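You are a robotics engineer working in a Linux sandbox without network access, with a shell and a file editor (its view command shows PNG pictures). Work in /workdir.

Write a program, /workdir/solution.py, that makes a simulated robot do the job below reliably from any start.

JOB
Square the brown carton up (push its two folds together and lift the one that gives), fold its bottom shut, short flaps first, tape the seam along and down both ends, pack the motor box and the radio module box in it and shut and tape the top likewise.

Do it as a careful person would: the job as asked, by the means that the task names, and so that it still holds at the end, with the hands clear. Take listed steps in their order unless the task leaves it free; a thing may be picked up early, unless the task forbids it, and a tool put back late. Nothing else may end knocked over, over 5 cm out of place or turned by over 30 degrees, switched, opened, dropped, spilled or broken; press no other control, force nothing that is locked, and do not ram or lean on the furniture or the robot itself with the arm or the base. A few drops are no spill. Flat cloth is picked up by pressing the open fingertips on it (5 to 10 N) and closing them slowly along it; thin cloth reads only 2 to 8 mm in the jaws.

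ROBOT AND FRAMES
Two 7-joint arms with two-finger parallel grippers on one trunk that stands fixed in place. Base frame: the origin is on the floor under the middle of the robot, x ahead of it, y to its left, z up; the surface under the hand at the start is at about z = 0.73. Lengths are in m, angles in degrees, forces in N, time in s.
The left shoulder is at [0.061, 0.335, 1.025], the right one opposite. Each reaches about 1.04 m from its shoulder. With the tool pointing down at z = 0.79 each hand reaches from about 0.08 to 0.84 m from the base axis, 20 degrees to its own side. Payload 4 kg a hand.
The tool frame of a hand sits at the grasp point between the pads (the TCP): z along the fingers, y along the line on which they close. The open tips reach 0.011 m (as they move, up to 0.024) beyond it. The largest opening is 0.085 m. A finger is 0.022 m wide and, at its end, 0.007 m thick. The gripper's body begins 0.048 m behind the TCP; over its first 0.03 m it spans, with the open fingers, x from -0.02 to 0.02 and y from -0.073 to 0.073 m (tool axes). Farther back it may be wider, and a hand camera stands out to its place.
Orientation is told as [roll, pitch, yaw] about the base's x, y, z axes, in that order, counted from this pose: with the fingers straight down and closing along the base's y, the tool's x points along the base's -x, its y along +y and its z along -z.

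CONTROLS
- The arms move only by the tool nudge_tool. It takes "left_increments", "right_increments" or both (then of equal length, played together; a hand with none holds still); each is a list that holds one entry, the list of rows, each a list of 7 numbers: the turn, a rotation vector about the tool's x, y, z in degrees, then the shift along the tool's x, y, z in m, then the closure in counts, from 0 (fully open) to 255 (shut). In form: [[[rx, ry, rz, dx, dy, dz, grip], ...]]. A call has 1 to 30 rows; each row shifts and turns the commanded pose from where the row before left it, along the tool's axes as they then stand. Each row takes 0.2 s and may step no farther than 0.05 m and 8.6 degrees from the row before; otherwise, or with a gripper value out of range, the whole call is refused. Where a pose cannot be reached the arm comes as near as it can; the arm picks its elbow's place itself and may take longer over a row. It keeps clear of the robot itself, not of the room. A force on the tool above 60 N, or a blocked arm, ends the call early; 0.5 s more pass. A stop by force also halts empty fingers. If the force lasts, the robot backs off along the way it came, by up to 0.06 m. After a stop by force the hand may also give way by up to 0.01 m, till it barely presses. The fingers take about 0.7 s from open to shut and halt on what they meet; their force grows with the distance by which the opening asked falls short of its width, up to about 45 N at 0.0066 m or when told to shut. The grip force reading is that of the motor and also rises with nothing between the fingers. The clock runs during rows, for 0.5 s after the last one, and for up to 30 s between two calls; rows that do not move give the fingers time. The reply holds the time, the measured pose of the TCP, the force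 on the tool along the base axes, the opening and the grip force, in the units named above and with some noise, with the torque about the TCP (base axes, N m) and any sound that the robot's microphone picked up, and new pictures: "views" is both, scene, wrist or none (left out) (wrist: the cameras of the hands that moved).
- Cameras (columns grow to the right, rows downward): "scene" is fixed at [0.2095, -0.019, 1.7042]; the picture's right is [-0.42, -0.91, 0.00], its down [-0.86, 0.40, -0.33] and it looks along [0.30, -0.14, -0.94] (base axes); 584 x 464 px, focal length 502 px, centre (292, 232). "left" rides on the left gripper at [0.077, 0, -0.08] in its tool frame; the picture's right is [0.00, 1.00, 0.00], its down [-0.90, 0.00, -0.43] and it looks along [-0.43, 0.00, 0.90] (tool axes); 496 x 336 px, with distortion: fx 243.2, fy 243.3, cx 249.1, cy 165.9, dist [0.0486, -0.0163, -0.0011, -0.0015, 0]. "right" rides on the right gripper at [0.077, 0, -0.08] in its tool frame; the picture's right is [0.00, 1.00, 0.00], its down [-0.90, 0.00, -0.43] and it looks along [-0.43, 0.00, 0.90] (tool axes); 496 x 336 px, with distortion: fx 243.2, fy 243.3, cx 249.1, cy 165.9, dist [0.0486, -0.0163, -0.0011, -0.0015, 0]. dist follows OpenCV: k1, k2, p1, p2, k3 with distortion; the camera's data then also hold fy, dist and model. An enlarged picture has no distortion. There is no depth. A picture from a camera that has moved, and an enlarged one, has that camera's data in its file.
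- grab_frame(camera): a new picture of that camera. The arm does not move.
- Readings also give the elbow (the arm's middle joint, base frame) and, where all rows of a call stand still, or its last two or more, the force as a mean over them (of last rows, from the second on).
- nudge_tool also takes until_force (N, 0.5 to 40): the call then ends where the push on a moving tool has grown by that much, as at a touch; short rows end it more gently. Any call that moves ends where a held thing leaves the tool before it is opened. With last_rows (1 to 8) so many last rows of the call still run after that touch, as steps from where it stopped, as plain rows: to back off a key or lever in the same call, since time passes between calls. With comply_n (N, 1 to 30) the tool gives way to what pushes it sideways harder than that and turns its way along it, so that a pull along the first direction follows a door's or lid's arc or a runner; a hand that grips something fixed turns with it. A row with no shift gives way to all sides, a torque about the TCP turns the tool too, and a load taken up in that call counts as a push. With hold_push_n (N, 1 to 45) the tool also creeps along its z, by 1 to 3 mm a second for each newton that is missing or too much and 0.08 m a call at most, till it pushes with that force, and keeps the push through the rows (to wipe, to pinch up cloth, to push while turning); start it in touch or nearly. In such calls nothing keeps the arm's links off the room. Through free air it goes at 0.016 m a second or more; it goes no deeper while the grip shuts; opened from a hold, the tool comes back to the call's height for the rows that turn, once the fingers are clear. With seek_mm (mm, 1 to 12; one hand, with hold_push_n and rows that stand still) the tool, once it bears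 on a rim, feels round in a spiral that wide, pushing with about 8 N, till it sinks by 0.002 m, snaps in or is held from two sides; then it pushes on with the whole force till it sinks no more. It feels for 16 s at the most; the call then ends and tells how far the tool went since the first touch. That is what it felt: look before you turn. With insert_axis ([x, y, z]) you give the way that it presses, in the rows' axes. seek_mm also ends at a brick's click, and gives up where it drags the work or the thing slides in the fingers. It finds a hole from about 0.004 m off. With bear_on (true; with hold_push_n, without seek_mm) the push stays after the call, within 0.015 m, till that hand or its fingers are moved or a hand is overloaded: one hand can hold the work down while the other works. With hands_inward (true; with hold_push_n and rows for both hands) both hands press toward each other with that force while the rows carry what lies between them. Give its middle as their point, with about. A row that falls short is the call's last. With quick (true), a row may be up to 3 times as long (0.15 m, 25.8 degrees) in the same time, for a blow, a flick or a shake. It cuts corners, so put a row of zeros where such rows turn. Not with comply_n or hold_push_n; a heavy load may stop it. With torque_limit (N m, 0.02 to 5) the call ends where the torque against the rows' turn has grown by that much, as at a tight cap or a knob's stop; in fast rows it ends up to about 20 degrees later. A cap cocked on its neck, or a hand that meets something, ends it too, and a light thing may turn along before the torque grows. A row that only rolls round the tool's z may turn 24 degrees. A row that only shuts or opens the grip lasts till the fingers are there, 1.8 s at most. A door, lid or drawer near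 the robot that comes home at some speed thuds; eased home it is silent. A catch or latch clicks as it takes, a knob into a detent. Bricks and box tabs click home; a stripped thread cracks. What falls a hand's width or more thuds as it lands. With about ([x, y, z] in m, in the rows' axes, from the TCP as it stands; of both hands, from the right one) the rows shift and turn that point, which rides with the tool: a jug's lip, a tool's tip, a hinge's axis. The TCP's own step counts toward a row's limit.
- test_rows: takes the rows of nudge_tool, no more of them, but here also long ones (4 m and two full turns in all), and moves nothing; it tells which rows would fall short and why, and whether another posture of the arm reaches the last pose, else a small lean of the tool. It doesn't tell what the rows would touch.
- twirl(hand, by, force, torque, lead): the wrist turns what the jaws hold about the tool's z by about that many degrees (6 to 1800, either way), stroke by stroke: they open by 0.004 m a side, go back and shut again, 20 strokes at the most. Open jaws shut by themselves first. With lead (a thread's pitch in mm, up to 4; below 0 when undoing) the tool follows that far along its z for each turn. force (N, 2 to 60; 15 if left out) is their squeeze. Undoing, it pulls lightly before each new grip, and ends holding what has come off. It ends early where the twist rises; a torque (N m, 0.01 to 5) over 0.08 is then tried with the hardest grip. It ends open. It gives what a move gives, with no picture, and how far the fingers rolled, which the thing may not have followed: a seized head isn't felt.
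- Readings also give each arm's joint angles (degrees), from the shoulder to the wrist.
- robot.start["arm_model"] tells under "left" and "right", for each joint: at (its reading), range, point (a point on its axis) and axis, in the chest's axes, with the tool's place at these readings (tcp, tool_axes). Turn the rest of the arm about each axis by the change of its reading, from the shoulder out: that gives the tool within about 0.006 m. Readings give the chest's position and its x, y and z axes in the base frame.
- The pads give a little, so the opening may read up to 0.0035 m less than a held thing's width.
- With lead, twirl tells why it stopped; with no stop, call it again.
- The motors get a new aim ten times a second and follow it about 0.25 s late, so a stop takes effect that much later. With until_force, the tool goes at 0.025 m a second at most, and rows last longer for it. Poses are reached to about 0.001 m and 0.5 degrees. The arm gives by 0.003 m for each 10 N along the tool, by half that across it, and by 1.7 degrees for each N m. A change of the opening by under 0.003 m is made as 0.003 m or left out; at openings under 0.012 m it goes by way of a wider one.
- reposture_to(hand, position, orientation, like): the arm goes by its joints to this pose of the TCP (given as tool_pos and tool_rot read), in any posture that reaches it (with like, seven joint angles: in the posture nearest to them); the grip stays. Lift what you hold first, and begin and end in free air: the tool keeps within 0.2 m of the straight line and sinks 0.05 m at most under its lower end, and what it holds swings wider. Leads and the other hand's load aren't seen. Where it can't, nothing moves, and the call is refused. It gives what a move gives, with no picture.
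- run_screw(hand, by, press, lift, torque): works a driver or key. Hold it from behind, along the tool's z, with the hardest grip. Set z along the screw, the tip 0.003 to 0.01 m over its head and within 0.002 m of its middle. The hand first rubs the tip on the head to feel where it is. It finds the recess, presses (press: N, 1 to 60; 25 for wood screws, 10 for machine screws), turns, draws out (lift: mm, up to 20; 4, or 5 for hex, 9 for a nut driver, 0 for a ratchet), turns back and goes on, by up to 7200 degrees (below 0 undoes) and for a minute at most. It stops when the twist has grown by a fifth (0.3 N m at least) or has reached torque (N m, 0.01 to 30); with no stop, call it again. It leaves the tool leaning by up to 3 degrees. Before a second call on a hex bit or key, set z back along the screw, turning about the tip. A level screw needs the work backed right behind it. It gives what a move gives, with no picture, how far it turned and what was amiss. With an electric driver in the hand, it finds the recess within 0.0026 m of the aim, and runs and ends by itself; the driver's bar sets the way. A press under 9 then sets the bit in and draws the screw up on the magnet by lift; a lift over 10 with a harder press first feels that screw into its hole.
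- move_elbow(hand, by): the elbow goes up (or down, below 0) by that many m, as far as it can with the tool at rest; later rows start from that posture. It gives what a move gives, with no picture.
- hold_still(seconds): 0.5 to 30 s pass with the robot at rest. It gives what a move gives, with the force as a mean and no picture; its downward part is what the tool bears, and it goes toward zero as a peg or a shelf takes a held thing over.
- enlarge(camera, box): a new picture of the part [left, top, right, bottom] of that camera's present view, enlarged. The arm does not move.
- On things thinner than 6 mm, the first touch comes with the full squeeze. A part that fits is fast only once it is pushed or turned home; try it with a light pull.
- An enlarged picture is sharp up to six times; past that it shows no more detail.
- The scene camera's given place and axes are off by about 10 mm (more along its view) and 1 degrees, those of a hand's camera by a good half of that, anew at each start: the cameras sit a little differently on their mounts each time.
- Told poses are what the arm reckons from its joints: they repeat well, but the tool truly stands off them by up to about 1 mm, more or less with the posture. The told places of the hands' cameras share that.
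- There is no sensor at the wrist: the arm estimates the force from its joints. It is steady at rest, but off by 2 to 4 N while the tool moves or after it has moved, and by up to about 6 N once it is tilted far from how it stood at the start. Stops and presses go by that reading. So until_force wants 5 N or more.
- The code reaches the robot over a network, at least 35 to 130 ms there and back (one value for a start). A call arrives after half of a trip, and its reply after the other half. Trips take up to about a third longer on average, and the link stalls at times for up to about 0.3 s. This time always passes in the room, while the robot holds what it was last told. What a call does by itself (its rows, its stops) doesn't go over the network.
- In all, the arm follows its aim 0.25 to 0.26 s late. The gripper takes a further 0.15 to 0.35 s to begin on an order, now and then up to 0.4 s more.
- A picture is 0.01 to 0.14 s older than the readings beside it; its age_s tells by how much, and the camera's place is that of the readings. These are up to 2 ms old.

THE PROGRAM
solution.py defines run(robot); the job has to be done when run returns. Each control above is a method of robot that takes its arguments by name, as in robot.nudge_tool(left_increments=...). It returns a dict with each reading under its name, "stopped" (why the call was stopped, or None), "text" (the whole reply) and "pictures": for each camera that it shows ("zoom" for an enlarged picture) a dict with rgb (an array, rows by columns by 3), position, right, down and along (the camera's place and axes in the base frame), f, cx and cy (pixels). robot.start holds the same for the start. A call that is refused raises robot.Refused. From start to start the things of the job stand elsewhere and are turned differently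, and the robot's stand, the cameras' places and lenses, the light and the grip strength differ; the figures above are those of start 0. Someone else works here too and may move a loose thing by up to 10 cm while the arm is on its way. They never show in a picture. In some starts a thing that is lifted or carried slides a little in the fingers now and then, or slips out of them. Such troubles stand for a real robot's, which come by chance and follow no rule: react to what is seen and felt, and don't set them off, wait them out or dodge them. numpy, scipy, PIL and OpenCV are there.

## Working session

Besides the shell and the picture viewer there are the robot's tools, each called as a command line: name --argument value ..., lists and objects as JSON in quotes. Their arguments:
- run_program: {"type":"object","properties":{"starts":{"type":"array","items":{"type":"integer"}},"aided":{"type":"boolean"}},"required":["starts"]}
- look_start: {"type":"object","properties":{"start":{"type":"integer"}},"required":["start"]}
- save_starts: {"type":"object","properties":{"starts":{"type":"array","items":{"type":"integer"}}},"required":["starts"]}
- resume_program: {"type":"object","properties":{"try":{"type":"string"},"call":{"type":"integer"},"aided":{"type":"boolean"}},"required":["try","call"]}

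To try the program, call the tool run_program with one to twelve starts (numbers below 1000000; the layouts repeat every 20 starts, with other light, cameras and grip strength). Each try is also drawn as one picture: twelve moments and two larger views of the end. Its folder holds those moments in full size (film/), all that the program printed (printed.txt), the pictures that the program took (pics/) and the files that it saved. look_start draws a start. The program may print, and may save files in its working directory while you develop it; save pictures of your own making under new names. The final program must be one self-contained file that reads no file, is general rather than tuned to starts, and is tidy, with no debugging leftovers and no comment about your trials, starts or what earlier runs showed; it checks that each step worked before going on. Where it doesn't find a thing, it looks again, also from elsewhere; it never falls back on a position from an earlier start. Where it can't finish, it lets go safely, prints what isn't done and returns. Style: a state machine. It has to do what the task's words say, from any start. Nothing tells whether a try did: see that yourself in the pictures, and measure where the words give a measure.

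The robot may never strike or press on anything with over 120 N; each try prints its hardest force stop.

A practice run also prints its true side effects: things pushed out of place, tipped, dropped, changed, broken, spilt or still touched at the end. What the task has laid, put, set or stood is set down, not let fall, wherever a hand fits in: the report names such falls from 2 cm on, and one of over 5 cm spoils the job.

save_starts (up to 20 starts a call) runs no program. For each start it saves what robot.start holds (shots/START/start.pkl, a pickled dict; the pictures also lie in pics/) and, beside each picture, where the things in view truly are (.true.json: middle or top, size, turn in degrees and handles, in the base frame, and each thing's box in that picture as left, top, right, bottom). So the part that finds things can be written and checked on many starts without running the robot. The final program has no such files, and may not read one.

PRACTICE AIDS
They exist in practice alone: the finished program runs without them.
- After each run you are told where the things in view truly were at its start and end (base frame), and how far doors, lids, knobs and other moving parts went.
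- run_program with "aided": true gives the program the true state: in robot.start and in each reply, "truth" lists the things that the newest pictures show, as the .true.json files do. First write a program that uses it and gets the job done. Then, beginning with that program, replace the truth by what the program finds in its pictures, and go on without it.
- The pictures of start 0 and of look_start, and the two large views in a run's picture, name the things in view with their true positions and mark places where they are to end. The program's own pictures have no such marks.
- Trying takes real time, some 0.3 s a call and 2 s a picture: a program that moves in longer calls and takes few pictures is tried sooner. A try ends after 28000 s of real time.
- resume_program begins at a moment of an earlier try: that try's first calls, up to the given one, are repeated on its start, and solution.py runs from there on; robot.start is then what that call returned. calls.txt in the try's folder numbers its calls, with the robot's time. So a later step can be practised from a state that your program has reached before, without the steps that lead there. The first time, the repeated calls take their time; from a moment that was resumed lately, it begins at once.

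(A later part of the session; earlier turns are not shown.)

```bash
cd /workdir; cat src/g_job.py
```

```text
# ------------------------------------------------------------------------------------ job

class State(Enum):
    SURVEY = "find the things"
    CLEAR = "move the boxes out of the way"
    ALIGN = "lay the flat carton ready"
    SQUARE = "square the carton up"
    STAND = "stand the carton bottom up"
    FOLD_SHORT = "fold the short flaps"
    FOLD_LONG = "fold the long flaps"
    TAPE = "tape the seam"
    PUT_GUN_BACK = "put the tape gun back"
    CHECK_TAPE = "check the tape"
    TURN = "turn the carton upright"
    PACK = "pack the boxes"
    DONE = "done"


TRIES, MOST_STRIPS = 8, 3
FOLDED = 25  # a flap that springs back to less than this has not been folded
SHUT_FLAP = 65  # only tape keeps a flap folded by more than this
GUN_OPENING = 0.05
SLOT = 0.043  # from the carton's middle to the place of a box in it
CARTON_FLOOR = 2 * CARD
SQUEEZE = 0.006


class Job:
    """The state machine. Each state is the method of its name and returns the next state."""

    def __init__(self, robot):
        self.robot = robot
        self.arms = Arms(robot)
        self.cameras = both(lambda hand: Camera(robot.start["pictures"][hand]))
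        self.views = []
        self.bench = None
        self.carton = self.gun = None
        self.gun_rest = None  # where the gun is to be put back
        self.gun_strayed = False  # whether it has been taken from there, and not been seen back yet
        self.seat = self.first_seat = None
        self.boxes = {}
        self.upright = False
        self.strips = collections.Counter()
        self.doubts = []

    def run(self, state):
        visits = collections.Counter()
        while state is not State.DONE:
            visits[state, self.upright] += 1
            if visits[state, self.upright] > TRIES:
                break
            print(state.value)
            try:
                state = getattr(self, state.name.lower())()
            except (Setback, self.robot.Refused) as setback:
                print("setback:", setback)
                self.withdraw()
        self.withdraw()
        left_over = self.doubts + ([] if state is State.DONE else self.undone(state))
        print("not done: " + ", ".join(left_over) if left_over else "the carton is packed and taped")

    def undone(self, state):
        order = [step.value for step in State][:-1]
        closing = order[order.index(State.FOLD_SHORT.value):order.index(State.TURN.value)]
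        steps = order + [step + " at the top" for step in closing]
        on_top = self.upright and state.value in closing
        return steps[steps.index(state.value + " at the top" * on_top):]

    # ---- looking

    def snap(self, hands=SIDE):
        return [View(self.robot.grab_frame(camera=hand)["pictures"][hand], self.cameras[hand]) for hand in hands]

    def look(self, poses):
        self.rest(*filter(self.arms.tangled, poses))
        self.arms.travel({hand: self.arms.at_ease(hand, pose) for hand, pose in poses.items()})
        self.views = self.snap(poses)
        return self.views

    def side_for(self, hand, target, offset):
        """The side of the target that lies so many degrees inward from the hand's shoulder."""
        return heading(bearing(self.arms.shoulder[hand] - target) + SIDE[hand] * offset)

    def overview(self):
        """Wide views of the whole table."""
        views = []
        for left, right in ((0.22, -0.15), (0.0, -0.37)):
            views += self.look({"left": viewing(vec(0.47, left, TABLE), heading(-105), 12, 0.45),
                                "right": viewing(vec(0.47, right, TABLE), heading(105), 12, 0.45)})
        return views

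    def see(self, kinds, place, poses_for):
        """Look closely at a thing; if it is not near its last place, look over the table for it."""
        for attempt in range(4):
            sighting = recognise(self.look(poses_for(place, attempt)), kinds, place)
            if sighting.score > GOOD_FIT and sighting.place.near(place, 0.04, 360):
                return sighting
            place = sighting.place
            if sighting.score < POOR_FIT:
                place = spot(self.overview(), kinds[0])
                self.rest(*SIDE, work=place.centre[1])
        raise Setback(f"the {kinds[0].name} was not recognised")

    def see_carton(self, *kinds):
        height = np.vstack(kinds[0].shape(*kinds[0].angles))[:, 2].max() / 2
        sighting = self.see(kinds, self.carton, lambda place, attempt: both(lambda hand: viewing(
            place.at(0, 0, height), heading(SIDE[hand] * (65 + 20 * (attempt % 2))), 45, 0.35 + 0.02 * attempt)))
        self.carton = sighting.place
        return sighting

    def see_standing(self, long_flaps, short_flaps):
        """Look at the standing carton, and bring it back to its site if it stands out of reach."""
        sighting = self.see_carton(*standing(self.upright, long_flaps, short_flaps))
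        if self.bench.margin(self.carton) < min(self.bench.margin(self.bench.site), 0.01) - 0.015:
            height = 0.07 if self.upright else 0.087
            self.carry_carton(self.carton.at(0, 0, height), height, 0, TABLE + height + 0.02)
            sighting = self.see_carton(sighting.kind)
        return sighting

    def confirm(self, sighting, hands=SIDE):
        if not still_there(self.snap(hands), sighting):
            raise Setback(f"the {sighting.kind.name} has moved")

    # ---- moving

    def rest(self, *hands, work=0.0):
        """Take these hands to their own sides, away from the work at this y."""
        if hands:
            self.arms.travel({hand: Pose(vec(0.45, SIDE[hand] * max(0.37, SIDE[hand] * work + 0.28), 1.06),
                                         leaning(heading(-SIDE[hand] * 30)), OPEN) for hand in hands})
        for hand in filter(self.arms.tangled, hands):
            self.arms.untangle(hand)

    def withdraw(self):
        """Put back what the hands hold, and take them out of the way."""
        for attempt in range(4):
            try:
                if attempt > 1:
                    self.let_go()
                if "right" in self.arms.carrying:
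                    self.return_gun()
                self.arms.rise(1.0)
                if "left" in self.arms.carrying:
                    self.put_down("left", self.arms.carrying["left"])
                return self.rest(*SIDE)
            except (Setback, self.robot.Refused) as setback:
                print("setback:", setback)

    def let_go(self):
        """Set down what the hands hold, right where they are."""
        for hand in list(self.arms.carrying):
            self.release(hand, self.arms.aim[hand].level(TABLE + 0.015).opened(OPEN))

    def lower(self, poses):
        """Go down to these poses gently; anything met on the way is a setback."""
        if self.arms.move(poses, step=0.02, touch=14):
            raise Setback("a hand met something on its way down")

    def take(self, hand, sighting, grip, opening):
        """Close the hand on a thing that should be as wide as the grip."""
        self.arms.travel({hand: self.above(grip).opened(opening)})
        self.confirm(sighting, [hand])
        self.arms.move({hand: self.above(grip).opened(opening).shifted(-0.03 * Z)})
        self.lower({hand: grip.opened(opening)})
        if abs(self.arms.grip(hand, SHUT if hand == "right" else grip.width - 0.01) - grip.width) > 0.007:
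            self.arms.grip(hand, opening)
            raise Setback(f"the {sighting.kind.name} is not in the fingers")
        self.arms.carrying[hand] = grip.opened(opening)

    def release(self, hand, pose):
        """Lower what the hand holds until it stands, and open the hand as the pose says."""
        self.arms.move({hand: pose.shifted(-0.001 * Z)}, step=0.004, touch=8)
        del self.arms.carrying[hand]
        self.arms.grip(hand, pose.width)

    def put_down(self, hand, pose):
        self.arms.travel({hand: pose.level(max(pose.point[2] + 0.1, self.arms.aim[hand].point[2]))})
        self.arms.move({hand: pose.shifted(0.025 * Z)}, step=0.02)
        self.release(hand, pose)
        self.arms.rise(0.93, [hand])

    def carry_carton(self, pinch, end_height, angle, lift):
        """Pinch the carton at this point, turn it by the angle and set it down at the site."""
        arms, start = self.arms, Place(pinch, self.carton.yaw)
        end = self.bench.site.level(TABLE + end_height)
        for hand, pose in pinching_poses(Place(pinch + 0.16 * Z, start.yaw / 4), 0, 0.04).items():
            arms.travel({hand: pose})
        self.lower(paths_of([pinching_poses(start, 0, gap) for gap in (0.03, 0.012)]))
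        arms.move(pinching_poses(start, 0, -SQUEEZE), step=0.003, rest=2)
        stations = [(start.level(pinch[2] + 0.015), 0)]
        stations += [(Place(at_height(pinch + share * (end.centre - pinch), lift), start.yaw / 4), share * angle)
                     for share in np.linspace(0, 1, 2 + angle // 6)]
        stations += [(end.level(end.centre[2] + 0.012), angle)]
        arms.sweep(paths_of([pinching_poses(*station, -SQUEEZE) for station in stations]), step=0.015, turn=7)
        arms.move(pinching_poses(end, angle, -SQUEEZE), step=0.003, rest=2)
        self.carton = self.bench.site
        arms.move(pinching_poses(end, angle, 0.01), step=0.003)
        arms.move(paths_of([pinching_poses(end.level(end.centre[2] + 0.03), angle, 0.035),
                            pinching_poses(Place(at_height(end.centre, 1.0), end.yaw / 4), angle, 0.04)]))
        self.rest(*SIDE, work=end.centre[1])

    # ---- boxes

    def gap_to_carton(self, pose):
        """How far a hand in this pose stays from the walls of the upright carton."""
        balls = balls_of(pose)
        beside = np.abs(self.carton.local(balls[:, :3])[:, :2]) - (END_WALL, HALF_WIDTH + CARD)
        return np.min(np.linalg.norm(beside.clip(0), axis=1) - balls[:, 3]) if self.upright else math.inf

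    def above(self, grip):
        """The grip, raised until the hand and what it holds can move about freely."""
        return grip.shifted((0.1 if self.gap_to_carton(grip) > 0.1 else 0.21) * Z)

    def strain(self, grip, name):
        """How awkward it is for the left hand to hold a box like this."""
        fingers = grip.point + np.outer([1, -1], (grip.width / 2 + 0.016) * grip.axes[:, 1])
        crowding = sum(max(0, 0.02 - (np.abs(place.local(fingers)[:, :2]) - vec(*BOXES[other][1][:2]) / 2)
                           .max(axis=1).min()) for other, place in self.boxes.items() if other != name)
        crowding += 3 * max(0, 0.01 - self.gap_to_carton(grip))
        reach = self.arms.reach("left", grip.shifted(0.08 * Z))
        roll = abs(self.arms.posture("left", grip)[6])
        return (1 + grip.axes[2, 2] + max(0, roll - 130) / 100 + 10 * crowding + 20 * max(0, reach - 0.71)
                + 10 * max(0, 0.005 - self.bench.clearance(balls_of(grip)[1:])))

    def see_box(self, name):
        sighting = self.see(box_kinds(name), self.boxes[name], lambda place, attempt: {"left": viewing(
            place.at(0, 0, 0.02), self.side_for("left", place.centre, 70 - 140 * (attempt % 2)), 30, 0.3)})
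        self.boxes[name] = sighting.place
        return sighting

    def grip_for(self, box):
        size = np.ptp(box.kind.shape()[0], axis=0)
        tips = box.place.at(0, 0, max(0.015, size[2] - 0.022))
        grips = []
        for quarter, lean in itertools.product(range(4), (0, -18, 18, -35, 35)):
            axes, width = leaning(heading(box.place.yaw + 90 * quarter), lean), size[1 - quarter % 2]
            if width < 0.06:
                grips.append(Pose(tips - fingertip(width) * axes[:, 2], axes, width))
        return min(grips, key=lambda grip: self.strain(grip, box.kind.name))

    def pick_box(self, name):
        """Lift a box; give the grip as it would be with the box at the origin."""
        box = self.see_box(name)
        views = self.views + self.look({"left": self.above(self.grip_for(box).opened(OPEN))})
        box = recognise(views, box_kinds(name), box.place, 0.02)
        if box.score < GOOD_FIT:
            raise Setback(f"the {name} has moved")
        grip = self.grip_for(box)
        self.take("left", box, grip, grip.width + 0.024)
        self.arms.rise(self.above(grip).point[2] - 0.01, ["left"])
        return grip.shifted(-box.place.centre)

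    @staticmethod
    def regrip(grip, centre, yaw):
        """The same grip on a box that stands at this centre, with the hand's camera on this side."""
        turn = spin(Z, yaw - bearing(grip.axes[:, 0]))
        return Pose(centre + turn @ grip.point, turn @ grip.axes, grip.width)

    def park_box(self, name, grip):
        parking = self.bench.parking_spot([place.centre for other, place in self.boxes.items() if other != name])
        grip = min((self.regrip(grip, parking.centre, yaw) for yaw in (0, 90, -90, 180)),
                   key=lambda grip: self.strain(grip, name))
        self.put_down("left", grip.opened(grip.width + 0.024))
        self.boxes[name] = Place(parking.centre, bearing(grip.axes[:, 0]))

    # ---- the states

    def survey(self):
        for camera in self.cameras.values():
            camera.error = np.zeros(7)
        views = self.overview()
        flat = recognise(views, [FLAT], spot(views, FLAT))
        centre = np.maximum(flat.place.centre, (0.45, -0.25, 0))
        for hand, other in itertools.permutations(SIDE):
            self.rest(other, work=centre[1])
            for offset, slant, distance in ((60, 30, 0.38), (140, 8, 0.28), (220, 8, 0.4), (290, 35, 0.33)):
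                views += self.look({hand: viewing(centre, self.side_for(hand, centre, offset), slant, distance)})
        flat = refine(views, FLAT, flat_by_slits(views, flat.place), calibrate=True)
        if flat.score < 0.7:
            raise Setback("the flat carton was not recognised")
        self.carton, self.gun = flat.place, spot(views, GUN)
        self.bench = Bench(views, self.arms.shoulder, self.carton, self.gun)
        self.arms.evasion = lambda hand, pose: self.bench.evasion(pose, hand == "right" and hand in self.arms.carrying)
        self.boxes = {name: spot(views, box_kinds(name)[0]) for name in BOXES}
        return State.CLEAR

    def clear(self):
        self.rest("right")
        for name in sorted(BOXES, key=lambda name: -self.boxes[name].centre[1]):
            if self.boxes[name].centre[1] < self.bench.flat_place.centre[1] + 0.28:
                self.park_box(name, self.pick_box(name))
        return State.ALIGN

    def align(self):
        flat, goal = self.see_carton(FLAT), self.bench.flat_place
        if self.carton.near(goal, 0.02, 6):
            return State.SQUARE
        for hand, pose in pressing_poses(self.carton, 0.1).items():
            self.arms.travel({hand: pose})
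        self.confirm(flat)
        self.lower(pressing_poses(self.carton, 0.006))
        self.confirm(flat)
        self.arms.move(pressing_poses(self.carton, -0.006), step=0.003, rest=2)
        corners = CORNER_SIGNS * vec(0.17, 0.12, 0)
        path = [Place(vec(self.carton.centre[0], goal.centre[1], TABLE), self.carton.yaw)]
        path += [goal._replace(yaw=yaw) for yaw in np.linspace(self.carton.yaw, goal.yaw, 20)]
        path = [self.bench.drawn_back(place, corners, 0.01) for place in path]
        self.arms.move(paths_of([pressing_poses(place, -0.006) for place in path]), step=0.01, rest=1)
        self.carton = goal
        self.arms.rise(0.86)
        return State.SQUARE

    def square(self):
        """Push the folds together, lift the left one, and bend it over so far that it springs back square."""
        arms = self.arms
        sighting = self.see_carton(FLAT, TUBE)
        shear, flat = 0, self.carton
        if sighting.kind is TUBE:
            shear = min(round(sighting.shear), 88)
            flat = Place(self.carton.at(0, HALF_LENGTH * (1 - cosd(shear))), self.carton.yaw - 90)
        elif not flat.near(self.bench.flat_place, 0.025, 8):
            return State.ALIGN

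        def squeezing(angles):
            return paths_of([squaring_poses(flat, angle) for angle in angles])

        ready = squaring_poses(flat, shear, back=0.014)
        arms.rise(ready["left"].point[2] + 0.1)
        arms.travel(both(lambda hand: ready[hand].shifted(0.1 * Z)))
        self.confirm(sighting)
        self.lower(both(lambda hand: ready[hand].shifted(0.008 * Z * (shear > 0))))
        arms.move(squaring_poses(flat, shear), step=0.003, rest=2)
        if not shear:
            opening = (0.3, 0.6, 1, 1.5, 2, 3, 4, 5, 6, 6, 6, *range(7, 46, 2))
            arms.move(squeezing(opening), rest=2)
            if (arms.lag("right") - arms.lag("left")) @ flat.e > 0.022:
                arms.move(squeezing(opening[:9:-1] + (0,)))
                arms.move(ready, step=0.005)
                raise Setback("the carton did not give")
        arms.move(squeezing([*range(shear or 46, 88, 2), 88]), rest=2)
        away = squaring_poses(flat, 88, back=0.02)["right"]
        arms.move({"right": [away, away.shifted(0.1 * Z + 0.05 * flat.e), away.shifted(0.15 * Z + 0.2 * flat.e)]})
        arms.move({"left": squeezing([*range(90, 131, 2), *range(131, 140)])["left"]}, rest=3)
        arms.move({"left": squeezing(range(138, 89, -2))["left"]}, rest=3)
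        arms.move({"left": arms.aim["left"].shifted(0.05 * Z)}, step=0.005)
        arms.rise(1.0)
        self.carton = Place(flat.at(HALF_LENGTH, 0), flat.yaw + 90)
        return State.STAND

    def stand(self):
        sighting = self.see_carton(TUBE, FLAT, *standing(False, [0], [0]))
        if sighting.kind is FLAT or sighting.kind is TUBE and sighting.shear < 85:
            return State.SQUARE
        if sighting.kind is not TUBE:
            return State.FOLD_SHORT
        offset = LONG_CREASE - 0.015
        self.carry_carton(self.carton.at(-offset, 0, HALF_LENGTH + CARD), MIDDLE[False] + offset, 90, TABLE + 0.2)
        return State.STAND

    def fold_short(self):
        arms = self.arms
        sighting = self.see_standing([0], [0, 60])
        top = self.carton.level(TOP[self.upright])

        def folding(*span):
            return both(lambda hand: [short_flap_pose(top, hand, angle) for angle in range(*span)])

        for hand in SIDE:
            arms.travel({hand: short_flap_pose(top, hand, -25).shifted(0.05 * Z)})
        self.confirm(sighting)
        self.lower(folding(-25, 88, 7))
        arms.move(folding(94, 123, 7), rest=2, touch=12)
        arms.move(folding(100, 51, -12))
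        arms.rise(top.centre[2] + 0.1)
        return State.FOLD_LONG

    def fold_long(self):
        """Fold one long flap while the short ones are kept down, then the other, and press both flat."""
        arms = self.arms
        sighting = self.see_standing([0, 45], [60, 0])
        if sighting.short_flaps.min() < FOLDED:
            return State.FOLD_SHORT
        top = self.carton.level(TOP[self.upright])
        angles = dict(zip(("right", "left"), np.maximum(sighting.long_flaps - 12, 0)))
        start = both(lambda hand: long_flap_pose(top, hand, angles[hand]))

        def folding(hand, *span):
            return [long_flap_pose(top, hand, angle) for angle in np.linspace(*span)]

        def fold(hand):
            arms.move({hand: start[hand].shifted(0.05 * Z)})
            self.lower({hand: start[hand].shifted(0.014 * Z)})
            arms.move({hand: folding(hand, angles[hand], 68, 16)}, step=0.005, rest=1)

        arms.travel({"right": start["right"].shifted(0.06 * Z - 0.05 * top.n)})
        arms.travel({"left": keeping_pose(top, 0.11)})
        self.confirm(sighting)
        if sighting.long_flaps.max() < FOLDED:
            self.lower({"left": keeping_pose(top, -0.024)})
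            fold("right")
            arms.move({"left": keeping_pose(top, 0.11)})
            fold("left")
        else:
            for hand in sorted(SIDE, key=angles.get, reverse=True):
                fold(hand)
        arms.move(both(lambda hand: folding(hand, 70, 95, 6)), rest=2)
        arms.move(both(lambda hand: folding(hand, 85, 45, 5)))
        arms.move(both(lambda hand: arms.aim[hand].shifted(0.1 * Z + 0.04 * SIDE[hand] * top.n)))
        return State.TAPE

    def tape(self):
        sighting = self.see_standing([45, 90, 0], [70])
        if sighting.long_flaps.min() < FOLDED:
            return State.FOLD_LONG
        self.pick_gun()
        self.run_gun(sighting)
        return State.PUT_GUN_BACK

    def put_gun_back(self):
        if "right" in self.arms.carrying:
            self.return_gun()
        if self.see_gun().place.near(self.gun_rest, 0.03, 15):
            self.gun_strayed = False
            return State.CHECK_TAPE
        self.pick_gun()
        return State.PUT_GUN_BACK

    def see_gun(self):
        sighting = self.see([GUN], self.gun, lambda place, attempt: {"right": viewing(
            place.at(0, 0, 0.03), heading(100 - 30 * attempt), 25, 0.33)})
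        self.gun = sighting.place
        return sighting

    def measure_seat(self):
        """Look how the gun has moved in the hand since it was gripped; tell whether it still sits well."""
        hand = self.arms.measured("right")
        if hand.width < GUN_HANDLE_WIDTH / 2:
            del self.arms.carrying["right"]
            raise Setback("the tape gun has slipped out of the fingers")
        seen = seat_of_gun(*self.snap(["right"]), hand)
        if seen is None:
            return False
        self.first_seat = self.first_seat or seen
        # Half of what first seems amiss is put down to the grip, and half to the camera.
        self.seat = Seat(*(now - (first - meant) / 2 for now, first, meant in zip(seen, self.first_seat, GUN_SEAT)))
        return self.first_seat.near(GUN_SEAT) and self.seat.near(GUN_SEAT)

    def guide_gun(self, poses, step, turn=6.0, rest=0):
        self.arms.sweep({"right": [self.seat.hand(pose) for pose in poses]}, step, turn, rest)

    def pick_gun(self):
        self.rest("left", work=self.carton.centre[1] + 0.05)
        gun = self.see_gun()
        views = self.look({"right": viewing(gun.place.at(0.03, 0, 0.03), gun.place.e, 8, 0.27)})
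        closer = refine(views, GUN, gun.place)
        self.gun = closer.place
        if closer.score < GOOD_FIT or not closer.place.near(gun.place, 0.008, 5):
            raise Setback("the tape gun has moved")
        way = self.bench.gun_way(self.gun, self.carton)
        self.take("right", closer, GUN_SEAT.hand(way[0]).opened(GUN_HANDLE_WIDTH), GUN_OPENING)
        self.seat, self.first_seat = GUN_SEAT, None
        if not self.gun_strayed:
            self.gun_rest = self.gun
        if not self.measure_seat():
            raise Setback("the tape gun sits badly in the fingers")
        self.gun_strayed = True
        self.guide_gun(way[1:], 0.02)

    def run_gun(self, sighting):
        """Lay one strip up the far wall, along the seam and down the near wall, and cut it."""
        arms, top = self.arms, self.carton.level(TOP[self.upright])

        def swing(*stations, **pace):
            self.guide_gun([gun_pose(top, *station) for station in stations], **pace)

        def roll(*stations, **pace):
            self.guide_gun([rolling_pose(top, *station) for station in stations], **pace)

        def begin(points, facing, slope, least):
            """Roll over the first points of a face, ever harder until tape comes off; give that force."""
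            for force in least + vec(0, 3, 6):
                arms.heard.clear()
                roll(*[(*point, facing, slope, force) for point in points], step=0.004, rest=2)
                if "rip" in arms.heard:
                    return force
            raise Setback("the tape did not take hold")

        arms.travel({"left": viewing(top.centre, heading(85), 50, 0.4)})
        self.guide_gun([passing_pose(top)], 0.02)
        self.confirm(sighting, ["left"])
        if not self.measure_seat():
            raise Setback("the tape gun has slid in the fingers")
        swing((0.125, PASSING_HEIGHT - top.centre[2], FAR_SLOPE), (0.124, -TAPE_LEG, FAR_SLOPE), step=0.02)
        arms.travel({"left": straddling_pose(top, 0.09)})
        arms.move({"left": straddling_pose(top, -0.01)}, step=0.006, rest=2)
        force = begin([(END_WALL, -TAPE_LEG)], 0, FAR_SLOPE, 6.5)
        roll((END_WALL, -0.005, 0, FAR_SLOPE, force + 1), (END_WALL, -0.003, 30, FAR_SLOPE, 4), step=0.005)
        swing((0.109, 0.0145, FAR_SLOPE), (0.094, 0.016, FAR_SLOPE), step=0.005)
        force = begin([(0.089, 0), (0.066, 0)], 90, FAR_SLOPE, 8.5)
        roll((0.04, 0, 90, FAR_SLOPE, force), step=0.005, rest=1)
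        arms.move({"left": [straddling_pose(top, 0.03), straddling_pose(top, 0.06).shifted(0.14 * top.n)]}, step=0.02)
        arms.travel({"left": steadying_pose(top, 0.04, 0.09)})
        arms.move({"left": [steadying_pose(top, 0.01), steadying_pose(top, -0.011)]}, step=0.005, rest=2)
        roll(*[(along, 0, 90, np.interp(along, [-0.1, 0.04], [25, FAR_SLOPE]), 7)
               for along in np.linspace(0.03, -0.1, 14)], step=0.006, turn=3, rest=1)
        swing((-0.118, 0.006, 15), (-0.124, -0.002, NEAR_SLOPE), (-0.124, -0.01, NEAR_SLOPE), step=0.006, turn=3)
        force = begin([(-END_WALL, -0.01)], 180, NEAR_SLOPE, 7.5)
        roll((-END_WALL, -TAPE_LEG, 180, NEAR_SLOPE, force + 0.5), step=0.005, rest=1)
        roll(*[(-END_WALL, -TAPE_LEG, 180, slope, 5) for slope in range(14, 57, 6)], step=0.012, turn=3, rest=1)
        swing((-0.135, -TAPE_LEG, 55), step=0.02)
        self.strips[self.upright] += 1

    def return_gun(self):
        arms, top = self.arms, self.carton.level(TOP[self.upright])
        way, hand = self.bench.gun_way(self.gun_rest, self.carton)[::-1], arms.aim["right"]
        if top.local(hand.point)[1] > BESIDE / 2:
            roller = hand.point + hand.axes @ self.seat.moved(ROLLER)
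            arms.move({"right": hand.shifted(max(0, 0.07 - top.local(roller)[2]) * Z)}, step=0.02)
            self.guide_gun([gun_pose(top._replace(yaw=top.yaw - 12), 0.04, 0.07, 45, BESIDE), way[0]], 0.02)
        arms.rise(1.0, ["left"])
        self.measure_seat()
        nearest = np.argmin([self.seat.hand(pose).distance(arms.aim["right"]) for pose in way[:-1]])
        self.guide_gun(way[nearest:-1], 0.02)
        self.release("right", self.seat.hand(way[-1]).opened(GUN_OPENING))
        self.gun = self.gun_rest
        arms.rise(0.93, ["right"])

    def check_tape(self):
        """Go on when the flaps stay shut and the seam and both ends show tape."""
        if self.see_standing([90, 45], [90]).long_flaps.min() < SHUT_FLAP:
            return State.TAPE
        top = self.carton.level(TOP[self.upright])
        ends = both(lambda hand: SIDE[hand] * top.e)
        views = self.look(both(lambda hand: viewing(top.at(0, 0, -0.025) + END_WALL * ends[hand],
                                                    unit(ends[hand] + SIDE[hand] * top.n), 44, 0.22, 30)))
        stretches = [(seam_of(top), Z)]
        stretches += [(np.linspace(top.at(0, 0, -0.01), top.at(0, 0, -0.036), 8) + END_WALL * end, end)
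                      for end in ends.values()]
        if max(bare_share(views, points, normal, 0.048 * top.n) for points, normal in stretches) > 0.1:
            if self.strips[self.upright] < MOST_STRIPS:
                return State.TAPE
            self.doubts.append("tape both ends of the " + ("top" if self.upright else "bottom"))
        return State.DONE if self.upright else State.TURN

    def turn(self):
        self.see_carton(*standing(False, [90], [90]), *standing(True, [0], [0]))
        if not shows_tape(self.views, seam_of(self.carton.level(TOP[False]))):
            self.upright = True
            return State.PACK
        self.carry_carton(at_height(self.carton.centre, TOP[False] - 0.083), 0.083, 180, TABLE + 0.17)
        return State.TURN

    def pack(self):
        """Look what the carton holds, and set the next box down in its free half."""
        arms = self.arms
        sighting = self.see_standing([0], [0])
        arms.travel({"right": viewing(self.carton.at(0, 0, 0.08), heading(-60), 45, 0.42)})
        inside = contents(self.look({"left": viewing(self.carton.at(0, 0, 0.04), self.carton.n, 5, 0.33)}), self.carton)
        outside = [name for name in BOXES if name not in inside]
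        if not outside:
            return State.FOLD_SHORT
        name = outside[0]
        grip = self.pick_box(name)
        if grip.axes[2, 2] > -0.99:
            self.park_box(name, grip)
            return State.PACK
        end = -1 if sum(inside.values()) > 0 else 1
        grip = self.regrip(grip, self.carton.at(end * SLOT, 0, CARTON_FLOOR), bearing(-end * self.carton.e))
        arms.travel({"left": arms.aim["left"].level(0.97)})
        arms.travel({"left": grip.level(0.97)})
        self.confirm(sighting, ["right"])
        arms.move({"left": grip.level(0.97)})
        self.lower({"left": grip.shifted(0.025 * Z)})
        self.release("left", grip.opened(grip.width + 0.012))
        self.boxes[name] = Place(at_height(grip.point, TABLE), self.carton.yaw)
        arms.move({"left": arms.aim["left"].level(0.97)}, step=0.02)
        return State.PACK


def run(robot):
    Job(robot).run(State.SURVEY)
```

```bash
cd /workdir; cat dev/brief.sh; W=170 dev/brief.sh 084_start38 084_start43; tail -30 runs/084_start38/printed.txt
```

```text
#!/bin/bash
# brief view of logs: setbacks, stops, bare shares, heard
for d in "$@"; do echo "=== $d"; grep -E "setback|stop:|bare|heard|not done|packed|ABORT|Trace|Error|short by|reposture|      at " /workdir/runs/$d/log.txt | grep -v "stop: the push\|stop: touch" | cut -c1-${W:-210}; done
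=== 084_start38
      [256] stop: stopped in row 4 (right hand): the arm was blocked (upper arm on something outside); the commanded pose is now the measured one
      at [('tape', 1552), ('run_gun', 1642), ('swing', 1610)] (array([ 0.495, -0.069,  0.914]), [31, 34, 1, 93, -40, 40, -96]) (array([ 0.189, -0.158,  0.964]), [-77, 83,
setback: an arm was stopped: stopped in row 4 (right hand): the arm was blocked (upper arm on something outside); the commanded pose is now the measured one
      [257] stop: stopped in row 1 (right hand): the arm was blocked (upper arm on something outside); the commanded pose is now the measured one
setback: an arm was stopped: stopped in row 1 (right hand): the arm was blocked (upper arm on something outside); the commanded pose is now the measured one
      [258] stop: stopped in row 1 (right hand): the arm was blocked; the commanded pose is now the measured one
setback: an arm was stopped: stopped in row 1 (right hand): the arm was blocked; the commanded pose is now the measured one
      [259] stop: stopped in row 5 (right hand): the arm was blocked (upper arm on something outside); the commanded pose is now the measured one
      [260] heard: snap
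      [261] stop: stopped in row 2 (right hand): the arm was blocked (upper arm on something outside); the commanded pose is now the measured one
setback: an arm was stopped: stopped in row 2 (right hand): the arm was blocked (upper arm on something outside); the commanded pose is now the measured one
      [262] stop: stopped in row 2 (right hand): the arm was blocked (upper arm on something outside); the commanded pose is now the measured one
setback: an arm was stopped: stopped in row 2 (right hand): the arm was blocked (upper arm on something outside); the commanded pose is now the measured one
      [263] stop: stopped in row 2 (right hand): the arm was blocked (upper arm on something outside); the commanded pose is now the measured one
      at [('tape', 1548), ('see_standing', 1249), ('see_carton', 1242)] (array([ 0.497, -0.066,  0.93 ]), [30, 33, 2, 92, -40, 42, -96]) (array([ 0.199, -0.163,  0.951]),
setback: an arm was stopped: stopped in row 2 (right hand): the arm was blocked (upper arm on something outside); the commanded pose is now the measured one
      [264] stop: stopped in row 2 (right hand): the arm was blocked (upper arm on something outside); the commanded pose is now the measured one
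setback: an arm was stopped: stopped in row 2 (right hand): the arm was blocked (upper arm on something outside); the commanded pose is now the measured one
      [265] stop: stopped in row 2 (right hand): the arm was blocked (upper arm on something outside); the commanded pose is now the measured one
setback: an arm was stopped: stopped in row 2 (right hand): the arm was blocked (upper arm on something outside); the commanded pose is now the measured one
      [266] stop: stopped in row 1 (right hand): the arm was blocked (upper arm on something outside); the commanded pose is now the measured one
setback: an arm was stopped: stopped in row 1 (right hand): the arm was blocked (upper arm on something outside); the commanded pose is now the measured one
      [267] stop: stopped in row 1 (right hand): the arm was blocked (upper arm on something outside); the commanded pose is now the measured one
setback: an arm was stopped: stopped in row 1 (right hand): the arm was blocked (upper arm on something outside); the commanded pose is now the measured one
      [268] stop: stopped in row 2 (right hand): the arm was blocked (upper arm on something outside); the commanded pose is now the measured one
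      at [('tape', 1548), ('see_standing', 1249), ('see_carton', 1242)] (array([ 0.498, -0.066,  0.94 ]), [30, 32, 2, 91, -39, 44, -97]) (array([ 0.201, -0.164,  0.954]),
setback: an arm was stopped: stopped in row 2 (right hand): the arm was blocked (upper arm on something outside); the commanded pose is now the measured one
      [269] stop: stopped in row 1 (right hand): the arm was blocked (upper arm on something outside); the commanded pose is now the measured one
setback: an arm was stopped: stopped in row 1 (right hand): the arm was blocked (upper arm on something outside); the commanded pose is now the measured one
      [270] stop: stopped in row 2 (right hand): the arm was blocked (upper arm on something outside); the commanded pose is now the measured one
setback: an arm was stopped: stopped in row 2 (right hand): the arm was blocked (upper arm on something outside); the commanded pose is now the measured one
      [271] stop: stopped in row 1 (right hand): the arm was blocked (upper arm on something outside); the commanded pose is now the measured one
setback: an arm was stopped: stopped in row 1 (right hand): the arm was blocked (upper arm on something outside); the commanded pose is now the measured one
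      [272] stop: stopped in row 1 (right hand): the arm was blocked (upper arm on something outside); the commanded pose is now the measured one
setback: an arm was stopped: stopped in row 1 (right hand): the arm was blocked (upper arm on something outside); the commanded pose is now the measured one
      [273] stop: stopped in row 1 (right hand): the arm was blocked (upper arm on something outside); the commanded pose is now the measured one
      at [('tape', 1548), ('see_standing', 1249), ('see_carton', 1242)] (array([ 0.497, -0.066,  0.941]), [30, 32, 2, 91, -39, 44, -97]) (array([ 0.201, -0.164,  0.953]),
setback: an arm was stopped: stopped in row 1 (right hand): the arm was blocked (upper arm on something outside); the commanded pose is now the measured one
      [274] stop: stopped in row 2 (right hand): the arm was blocked (upper arm on something outside); the commanded pose is now the measured one
setback: an arm was stopped: stopped in row 2 (right hand): the arm was blocked (upper arm on something outside); the commanded pose is now the measured one
      [275] stop: stopped in row 1 (right hand): the arm was blocked (upper arm on something outside); the commanded pose is now the measured one
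setback: an arm was stopped: stopped in row 1 (right hand): the arm was blocked (upper arm on something outside); the commanded pose is now the measured one
      [276] stop: stopped in row 1 (right hand): the arm was blocked (upper arm on something outside); the commanded pose is now the measured one
setback: an arm was stopped: stopped in row 1 (right hand): the arm was blocked (upper arm on something outside); the commanded pose is now the measured one
      [277] stop: stopped in row 2 (right hand): the arm was blocked (upper arm on something outside); the commanded pose is now the measured one
setback: an arm was stopped: stopped in row 2 (right hand): the arm was blocked (upper arm on something outside); the commanded pose is now the measured one
      [278] stop: stopped in row 2 (right hand): the arm was blocked (upper arm on something outside); the commanded pose is now the measured one
      at [('tape', 1548), ('see_standing', 1249), ('see_carton', 1242)] (array([ 0.498, -0.066,  0.942]), [30, 32, 2, 91, -40, 44, -96]) (array([ 0.202, -0.165,  0.952]),
setback: an arm was stopped: stopped in row 2 (right hand): the arm was blocked (upper arm on something outside); the commanded pose is now the measured one
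      [279] stop: stopped in row 1 (right hand): the arm was blocked (upper arm on something outside); the commanded pose is now the measured one
setback: an arm was stopped: stopped in row 1 (right hand): the arm was blocked (upper arm on something outside); the commanded pose is now the measured one
      [280] stop: stopped in row 2 (right hand): the arm was blocked (upper arm on something outside); the commanded pose is now the measured one
setback: an arm was stopped: stopped in row 2 (right hand): the arm was blocked (upper arm on something outside); the commanded pose is now the measured one
      [281] stop: stopped in row 1 (right hand): the arm was blocked (upper arm on something outside); the commanded pose is now the measured one
setback: an arm was stopped: stopped in row 1 (right hand): the arm was blocked (upper arm on something outside); the commanded pose is now the measured one
      [282] stop: stopped in row 2 (right hand): the arm was blocked (upper arm on something outside); the commanded pose is now the measured one
setback: an arm was stopped: stopped in row 2 (right hand): the arm was blocked (upper arm on something outside); the commanded pose is now the measured one
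      [283] stop: stopped in row 1 (right hand): the arm was blocked (upper arm on something outside); the commanded pose is now the measured one
setback an arm was stopped: stopped in row 1 (right hand): the arm was blocked (upper arm on something outside); the commanded pose is now the measured one
ABORTED
=== 084_start43
      [240] heard: rip, snap
      [248] heard: snap, rip
      [251] right hand out of reach, approached as far as the arm can: row 1 (row 1: joint 4 at its end (1 is at the shoulder); short by 0.004 m and 1.0 degrees)
      [253] right hand out of reach, approached as far as the arm can: row 1 (row 1: joint 4 at its end (1 is at the shoulder); short by 0.005 m and 1.0 degrees)
      [255] right hand out of reach, approached as far as the arm can: row 9 (row 9: joint 4 at its end (1 is at the shoulder); short by 0.005 m and 1.0 degrees)
      [257] right hand out of reach, approached as far as the arm can: row 4 (row 4: joint 4 at its end (1 is at the shoulder); short by 0.004 m and 1.0 degrees)
      at [('tape', 1552), ('run_gun', 1643), ('begin', 1622)] (array([0.416, 0.101, 0.912]), [30, 17, 21, 125, -60, 38, -72]) (array([ 0.149, -0.051,  0.945]), [-50, 122,
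setback: the tape did not take hold
      [263] right hand out of reach, approached as far as the arm can: row 1 (row 1: joint 4 at its end (1 is at the shoulder); short by 0.01 m and 0.0 degrees)
      [264] heard: snap
      [280] stop: stopped in row 3 (right hand): the force on the tool changed by as much as was asked; the commanded pose now lies on the row's lin
      at [('tape', 1552), ('run_gun', 1632), ('begin', 1622)] (array([0.338, 0.014, 0.918]), [62, 21, 9, 106, 7, 49, -77]) (array([0.491, 0.067, 1.045]), [3, 57, -14, 84,
setback: the tape did not take hold
      [404] heard: snap
      [415] right hand out of reach, approached as far as the arm can: row 4 (row 4: joint 4 at its end (1 is at the shoulder); short by 0.007 m and 1.0 degrees)
      [417] right hand out of reach, approached as far as the arm can: row 1 (row 1: joint 4 at its end (1 is at the shoulder); short by 0.006 m and 2.0 degrees)
      [421] right hand out of reach, approached as far as the arm can: row 5 (row 5: joint 4 at its end (1 is at the shoulder); short by 0.004 m and 1.0 degrees)
      at [('tape', 1552), ('run_gun', 1643), ('begin', 1622)] (array([0.415, 0.104, 0.912]), [0, 18, -16, 124, -45, 28, -85]) (array([ 0.148, -0.05 ,  0.946]), [-44, 93, 
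setback: the tape did not take hold
      [427] right hand out of reach, approached as far as the arm can: row 1 (row 1: joint 4 at its end (1 is at the shoulder); short by 0.019 m and 0.0 degrees)
setback: an arm could not follow its path
      [428] right hand out of reach, approached as far as the arm can: row 2 (row 2: joint 4 at its end (1 is at the shoulder); short by 0.019 m and 0.0 degrees)
setback: an arm could not follow its path
      [429] stop: stopped in row 25 (right hand): the force on the tool changed by as much as was asked; the commanded pose now lies on the row's li
      at [('tape', 1551), ('pick_gun', 1589), ('see_gun', 1565)] (array([ 0.464, -0.015,  1.09 ]), [31, 32, -19, 55, 10, 93, 57]) (array([ 0.466, -0.353,  1.09 ]), [-24, 
setback: the tape gun was not found
      at [('tape', 1551), ('pick_gun', 1589), ('see_gun', 1565)] (array([ 0.463, -0.016,  1.088]), [32, 32, -17, 55, 9, 93, 58]) (array([ 0.465, -0.354,  1.091]), [-14, 1
setback: the tape gun was not found
setback the tape gun was not found
ABORTED
```

```bash
cd /workdir; cat src/a_head.py src/b_arms.py
```

```text
"""Erect a carton, tape its bottom, pack two boxes in it and tape its top.

The job is a state machine (class Job). Each state looks at what it will handle, acts,
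checks the outcome and names the next state. Things are located by fitting simple solids to
their outlines in the pictures of the hand cameras. Lengths are in m, angles in degrees.
"""
import collections
import itertools
import math
import re
from enum import Enum, auto
from typing import Callable, NamedTuple

import cv2
import numpy as np
from scipy.optimize import least_squares
from scipy.spatial.transform import Rotation

X, Y, Z = np.eye(3)
SIDE = {"left": 1, "right": -1}
TABLE = 0.73


class Setback(Exception):
    """A step went wrong in a way that another try may mend."""


# ------------------------------------------------------------------------------- geometry

def vec(*values):
    return np.array(values, float)


def unit(v):
    return v / np.linalg.norm(v)


def sind(angle):
    return np.sin(np.radians(angle))


def cosd(angle):
    return np.cos(np.radians(angle))


def wrap(angle, period=360):
    return (angle + period / 2) % period - period / 2


def heading(angle):
    return vec(cosd(angle), sind(angle), 0)


def bearing(v):
    return math.degrees(math.atan2(v[1], v[0]))


def at_height(point, z):
    return vec(point[0], point[1], z)


def spin(axis, angle):
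    return Rotation.from_rotvec(unit(axis) * angle, degrees=True).as_matrix()


def frame(z, x):
    """Axes with this z, and with their x as near to the given one as can be."""
    z = unit(z)
    x = unit(x - z * (x @ z))
    return np.column_stack([x, np.cross(z, x), z])


def turn_between(start, end):
    """The rotation vector, in the axes of start, that turns them into end."""
    return Rotation.from_matrix(start.T @ end).as_rotvec(degrees=True)


def turned(axes, rotation_vector):
    return axes @ Rotation.from_rotvec(rotation_vector, degrees=True).as_matrix()


def zyz_angles(turn):
    return np.degrees([math.atan2(turn[1, 2], turn[0, 2]), math.acos(np.clip(turn[2, 2], -1, 1)),
                       math.atan2(turn[2, 1], -turn[2, 0])])


class Place(NamedTuple):
    """A point with level axes: e points along the yaw, n to the left of it."""
    centre: np.ndarray
    yaw: float

    @property
    def e(self):
        return heading(self.yaw)

    @property
    def n(self):
        return heading(self.yaw + 90)

    def at(self, along, across, up=0.0):
        return self.centre + along * self.e + across * self.n + up * Z

    def local(self, points):
        return (points - self.centre) @ spin(Z, self.yaw)

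    def level(self, z):
        return Place(at_height(self.centre, z), self.yaw)

    def near(self, other, distance, angle):
        return (np.linalg.norm((self.centre - other.centre)[:2]) < distance
                and abs(wrap(self.yaw - other.yaw)) < angle)


# ----------------------------------------------------------------------------------- arms

OPEN, SHUT = 0.0853, 0.0
UPPER_ARM, FOREARM, HAND = 0.4207, 0.3145, 0.3095
NEAREST_WRIST, FARTHEST_WRIST, LEAST_LEAN = 0.27, 0.715, 12
TOOL_AT_REST = np.diag([-1.0, 1.0, -1.0])
CAMERA_IN_TOOL = vec(0.077, 0, -0.08)
BACK_AND_UP = unit(Z - X)


class Pose(NamedTuple):
    """The grasp point of a hand, the tool's axes and the opening of the jaws."""
    point: np.ndarray
    axes: np.ndarray
    width: float

    @property
    def wrist(self):
        return self.point - HAND * self.axes[:, 2]

    def distance(self, other):
        """The way between the grasp points, and the way by which the tilt of the tool moves the wrist."""
        return np.linalg.norm(self.point - other.point) + HAND * np.linalg.norm(self.axes[:, 2] - other.axes[:, 2])

    def shifted(self, shift):
        return self._replace(point=self.point + shift)

    def level(self, z):
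        return self._replace(point=at_height(self.point, z))

    def opened(self, width):
        return self._replace(width=width)


def fingertip(width):
    """How far the fingertips reach beyond the grasp point at this opening."""
    return math.sqrt(0.057 ** 2 - (width / 2 - 0.006) ** 2) - 0.0327


def leaning(out, lean=0.0):
    """Fingers down, with the camera on the side out and the wrist leaning that way."""
    return frame(-Z * cosd(lean) - out * sind(lean), out)


def touching(point, normal, axes, width):
    """The pose whose fingertips just touch a surface at this point."""
    stand_off = 0.011 * abs(axes[:, 0] @ normal) + (width / 2 + 0.007) * abs(axes[:, 1] @ normal)
    return Pose(point + stand_off * normal - fingertip(width) * axes[:, 2], axes, width)


def viewing(target, out, slant, distance, squint=12):
    """The pose whose camera sees the target, clear of the fingers, from the side out."""
    axes = leaning(out, slant - squint)
    eye = target + distance * (out * sind(slant) + Z * cosd(slant))
    return Pose(eye - axes @ CAMERA_IN_TOOL, axes, OPEN)


def elbow_for(wrist):
    """The highest place of the elbow for a place of the wrist, both counted from the shoulder."""
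    reach = np.linalg.norm(wrist, axis=-1, keepdims=True)
    line = wrist / reach
    along = np.clip((UPPER_ARM ** 2 - FOREARM ** 2 + reach ** 2) / (2 * reach), 0, UPPER_ARM)
    return along * line + (Z - line[..., 2:] * line) * np.sqrt((UPPER_ARM ** 2 - along ** 2) / (1 - line[..., 2:] ** 2))


def both(poses_of):
    return {hand: poses_of(hand) for hand in SIDE}


class Arms:
    """Turns poses into rows, follows the robot's replies and plans moves through free air."""

    def __init__(self, robot):
        self.robot = robot
        self.reading = robot.start
        self.shoulder = both(lambda hand: vec(*robot.start["chest position"])
                             + robot.start["arm_model"][hand]["point"][1])
        self.aim = both(self.measured)
        self.carrying = {}  # for each hand that holds a thing, the pose in which to put it back
        self.astray = set()  # the hands that a stop may have left with other aims than these
        self.heard = []
        self.evasion = lambda hand, pose: 0.0

    def measured(self, hand):
        turn = Rotation.from_euler("xyz", self.reading[hand + "_tool_rot"], degrees=True)
        return Pose(vec(*self.reading[hand + "_tool_pos"]), turn.as_matrix() @ TOOL_AT_REST,
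                    self.reading[hand + "_grip_width"])

    def force(self, hand):
        return vec(*self.reading[hand + "_ft_force"])

    def lag(self, hand):
        """How far the hand stands off its aim."""
        return self.measured(hand).point - self.aim[hand].point

    def reach(self, hand, pose):
        return np.linalg.norm(pose.wrist - self.shoulder[hand])

    def within_reach(self, hand, pose):
        """The pose, moved until the arm neither stretches nor folds to its end."""
        wrist = pose.wrist - self.shoulder[hand]
        return pose.shifted(unit(wrist) * np.clip(np.linalg.norm(wrist), NEAREST_WRIST, FARTHEST_WRIST) - wrist)

    def at_ease(self, hand, pose, share=1.0):
        """The pose, moved outward until the upper arm does not stand on end, or by a share of that."""
        wrist = pose.wrist - self.shoulder[hand]
        elbow_out, elbow_up = UPPER_ARM * sind(LEAST_LEAN), UPPER_ARM * cosd(LEAST_LEAN)
        least = elbow_out + math.sqrt(max(0, FOREARM ** 2 - (wrist[2] - elbow_up) ** 2))
        outward = at_height(wrist, 0) * max(0, least / np.linalg.norm(wrist[:2]) - 1)
        return self.within_reach(hand, pose.shifted(share * outward))

    def move(self, paths, step=0.04, turn=8.0, rest=0, touch=None):
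        """Take each hand through its poses, in step; tell whether a touch ended the move."""
        rows = self._rows({hand: path if isinstance(path, list) else [path]
                           for hand, path in paths.items()}, step, turn)
        rows += rows[-1:] * rest
        limits = {"until_force": touch} if touch else {}
        for _ in range(len(rows) + 10):
            self._play(rows[:30], limits)
            stop, aims = self.reading["stopped"], dict(self.aim)
            shortfall = re.search(r"short by ([\d.]+) m and ([\d.]+) degrees", self.reading["text"])
            if not stop and not shortfall:
                rows = rows[30:]
                if not rows:
                    return False
                continue
            self._aim_as_measured(*SIDE)
            self.astray = set(SIDE)
            if not stop:
                if float(shortfall[1]) > 0.012 or float(shortfall[2]) > 5:
                    raise Setback("an arm could not follow its path")
                rows = rows[29:] or rows[-1:]
                if len(rows) == 1:
                    return False
            elif "held thing left" in stop:
                if self.carrying.pop(re.search(r"(left|right) hand", stop)[1], None):
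                    raise Setback("a thing slipped out of the fingers")
                rows = rows[int(re.search(r"row (\d+)", stop)[1]) - 1:]
            elif touch:
                return True
            else:
                raise Setback("an arm was stopped: " + stop)
            rows = self._rows(both(lambda hand: [row.get(hand, aims[hand]) for row in rows]),
                              1.01 * step, 1.01 * turn)
        raise Setback("a move was interrupted again and again")

    def sweep(self, paths, step, turn, rest=0):
        """A long move, made in parts between which the elbows are kept up."""
        rows = self._rows(paths, step, turn)
        rows += rows[-1:] * rest
        for part in np.array_split(range(len(rows)), math.ceil(len(rows) / (7 if step > 0.01 else 12))):
            self.move(paths_of([rows[index] for index in part]), 1.01 * step, 1.01 * turn)
            self.raise_elbows(*paths)

    def grip(self, hand, width):
        self.move({hand: self.aim[hand].opened(width)}, rest=3)
        return self.measured(hand).width

    def travel(self, goals):
        """Go to each goal through free air, rolling the tool the way round that the wrist allows."""
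        paths = {}
        for hand, goal in goals.items():
            path = self._way(hand, self.within_reach(hand, goal))
            needed = vec(*(self.evasion(hand, pose) for pose in path))
            ramps = needed - 0.025 * np.abs(np.arange(len(path)) - np.arange(len(path))[:, None])
            paths[hand] = [self.within_reach(hand, pose.shifted(way * BACK_AND_UP))
                           for pose, way in zip(path, ramps.max(axis=1))]
        self.sweep(paths, step=0.048, turn=8.4)
        for hand in self.astray.intersection(paths):
            self.move({hand: paths[hand][-1]}, rest=2)
            self._aim_as_measured(hand)
            self.move({hand: paths[hand][-1]})
            self.astray.discard(hand)

    def raise_elbows(self, *hands):
        """Swing up each elbow that has drifted aside, about the line from its shoulder to its wrist."""
        for hand in hands:
            line = frame(self.aim[hand].wrist - self.shoulder[hand], Z)
            if abs(bearing((vec(*self.reading[hand + "_elbow"]) - self.shoulder[hand]) @ line)) > 15:
                self.reading = self.robot.move_elbow(hand=hand, by=0.3)

    def tangled(self, hand):
        """Whether the arm has wound itself far from the posture that the moves are planned for."""
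        joints = vec(*self.reading[hand + "_joint angles"])
        return joints[1] < -10 or joints[5] < 0 or np.abs(joints[[0, 2]]).max() > 120

    def untangle(self, hand):
        pose = self.aim[hand]
        self.reading = self.robot.reposture_to(
            hand=hand, position=pose.point.tolist(),
            orientation=Rotation.from_matrix(pose.axes @ TOOL_AT_REST).as_euler("xyz", degrees=True).tolist(),
            like=(self.posture(hand, pose) * np.resize([SIDE[hand], 1], 7)).tolist())

    def rise(self, height, hands=SIDE):
        """Lift the hands straight up, where they are lower than this."""
        self.move({hand: self.within_reach(hand, self.aim[hand].level(max(height, self.aim[hand].point[2])))
                   for hand in hands}, step=0.025)

    def _aim_as_measured(self, *hands):
        self.aim = self.aim | {hand: self.measured(hand).opened(self.aim[hand].width) for hand in hands}

    def _rows(self, paths, step, turn):
        rows, last = [], {hand: self.aim[hand] for hand in paths}
        for index in range(max(map(len, paths.values()))):
            goal = {hand: path[min(index, len(path) - 1)] for hand, path in paths.items()}
            shifts = {hand: goal[hand].point - last[hand].point for hand in paths}
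            turns = {hand: turn_between(last[hand].axes, goal[hand].axes) for hand in paths}
            count = math.ceil(max(0.5, *(np.linalg.norm(shifts[hand]) / step for hand in paths),
                                  *(np.linalg.norm(turns[hand]) / turn for hand in paths)))
            for share in np.arange(1, count + 1) / count:
                rows.append({hand: Pose(last[hand].point + share * shifts[hand],
                                        turned(last[hand].axes, share * turns[hand]),
                                        goal[hand].width) for hand in paths})
            last = goal
        return rows

    def _play(self, rows, limits):
        increments, aim = {hand: [] for hand in rows[0]}, dict(self.aim)
        for row in rows:
            for hand, pose in row.items():
                last = aim[hand]
                aim[hand] = pose = pose.opened(last.width) if hand in self.carrying else pose
                increments[hand].append(turn_between(last.axes, pose.axes).tolist()
                                        + ((pose.point - last.point) @ last.axes).tolist()
                                        + [int(np.clip(round(255 * (1 - pose.width / OPEN)), 0, 255))])
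        self.reading = self.robot.nudge_tool(
            **{hand + "_increments": [steps] for hand, steps in increments.items()}, **limits)
        self.aim = aim
        for sounds in re.findall(r"^heard: (.*)", self.reading["text"], re.M):
            self.heard += sounds.split(", ")

    def posture(self, hand, pose):
        """The joint angles for a pose with the elbow up, counted as for the left arm."""
        wrist = self.within_reach(hand, pose).wrist - self.shoulder[hand]
        elbow = elbow_for(wrist)
        upper, fore = frame(elbow, wrist), frame(wrist - elbow, -elbow)
        tool = pose.axes @ np.diag([-1.0, -1.0, 1.0])
        first, last = zyz_angles(upper), zyz_angles(fore.T @ tool)
        return vec(-first[0], first[1], first[2], np.linalg.norm(turn_between(upper, fore)), *last)

    def _way(self, hand, goal, count=24):
        start = self.aim[hand]
        axis = np.cross(start.axes[:, 2], goal.axes[:, 2]) + 1e-9 * X
        swing = math.degrees(math.acos(np.clip(start.axes[:, 2] @ goal.axes[:, 2], -1, 1)))
        roll = turn_between(spin(axis, swing) @ start.axes, goal.axes)[2]

        def poses(total_roll, number):
            return [self.at_ease(hand, Pose(
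                start.point + share * (goal.point - start.point),
                spin(axis, share * swing) @ start.axes @ spin(Z, share * total_roll), goal.width),
                min(1, 5 * share, 5 - 5 * share)) for share in np.linspace(0, 1, number + 1)]

        rolls = np.unwrap([self.posture(hand, pose)[6] for pose in poses(roll, count)], period=360)
        now = SIDE[hand] * self.reading[hand + "_joint angles"][6]
        end = now + wrap(rolls[0] - now) / 2 + rolls[-1] - rolls[0]
        roll -= 360 * round(end / 360)
        distance = np.linalg.norm(goal.point - start.point)
        return poses(roll, math.ceil(max(1, math.hypot(roll, swing) / 7.9, distance / 0.039)))[1:]
```

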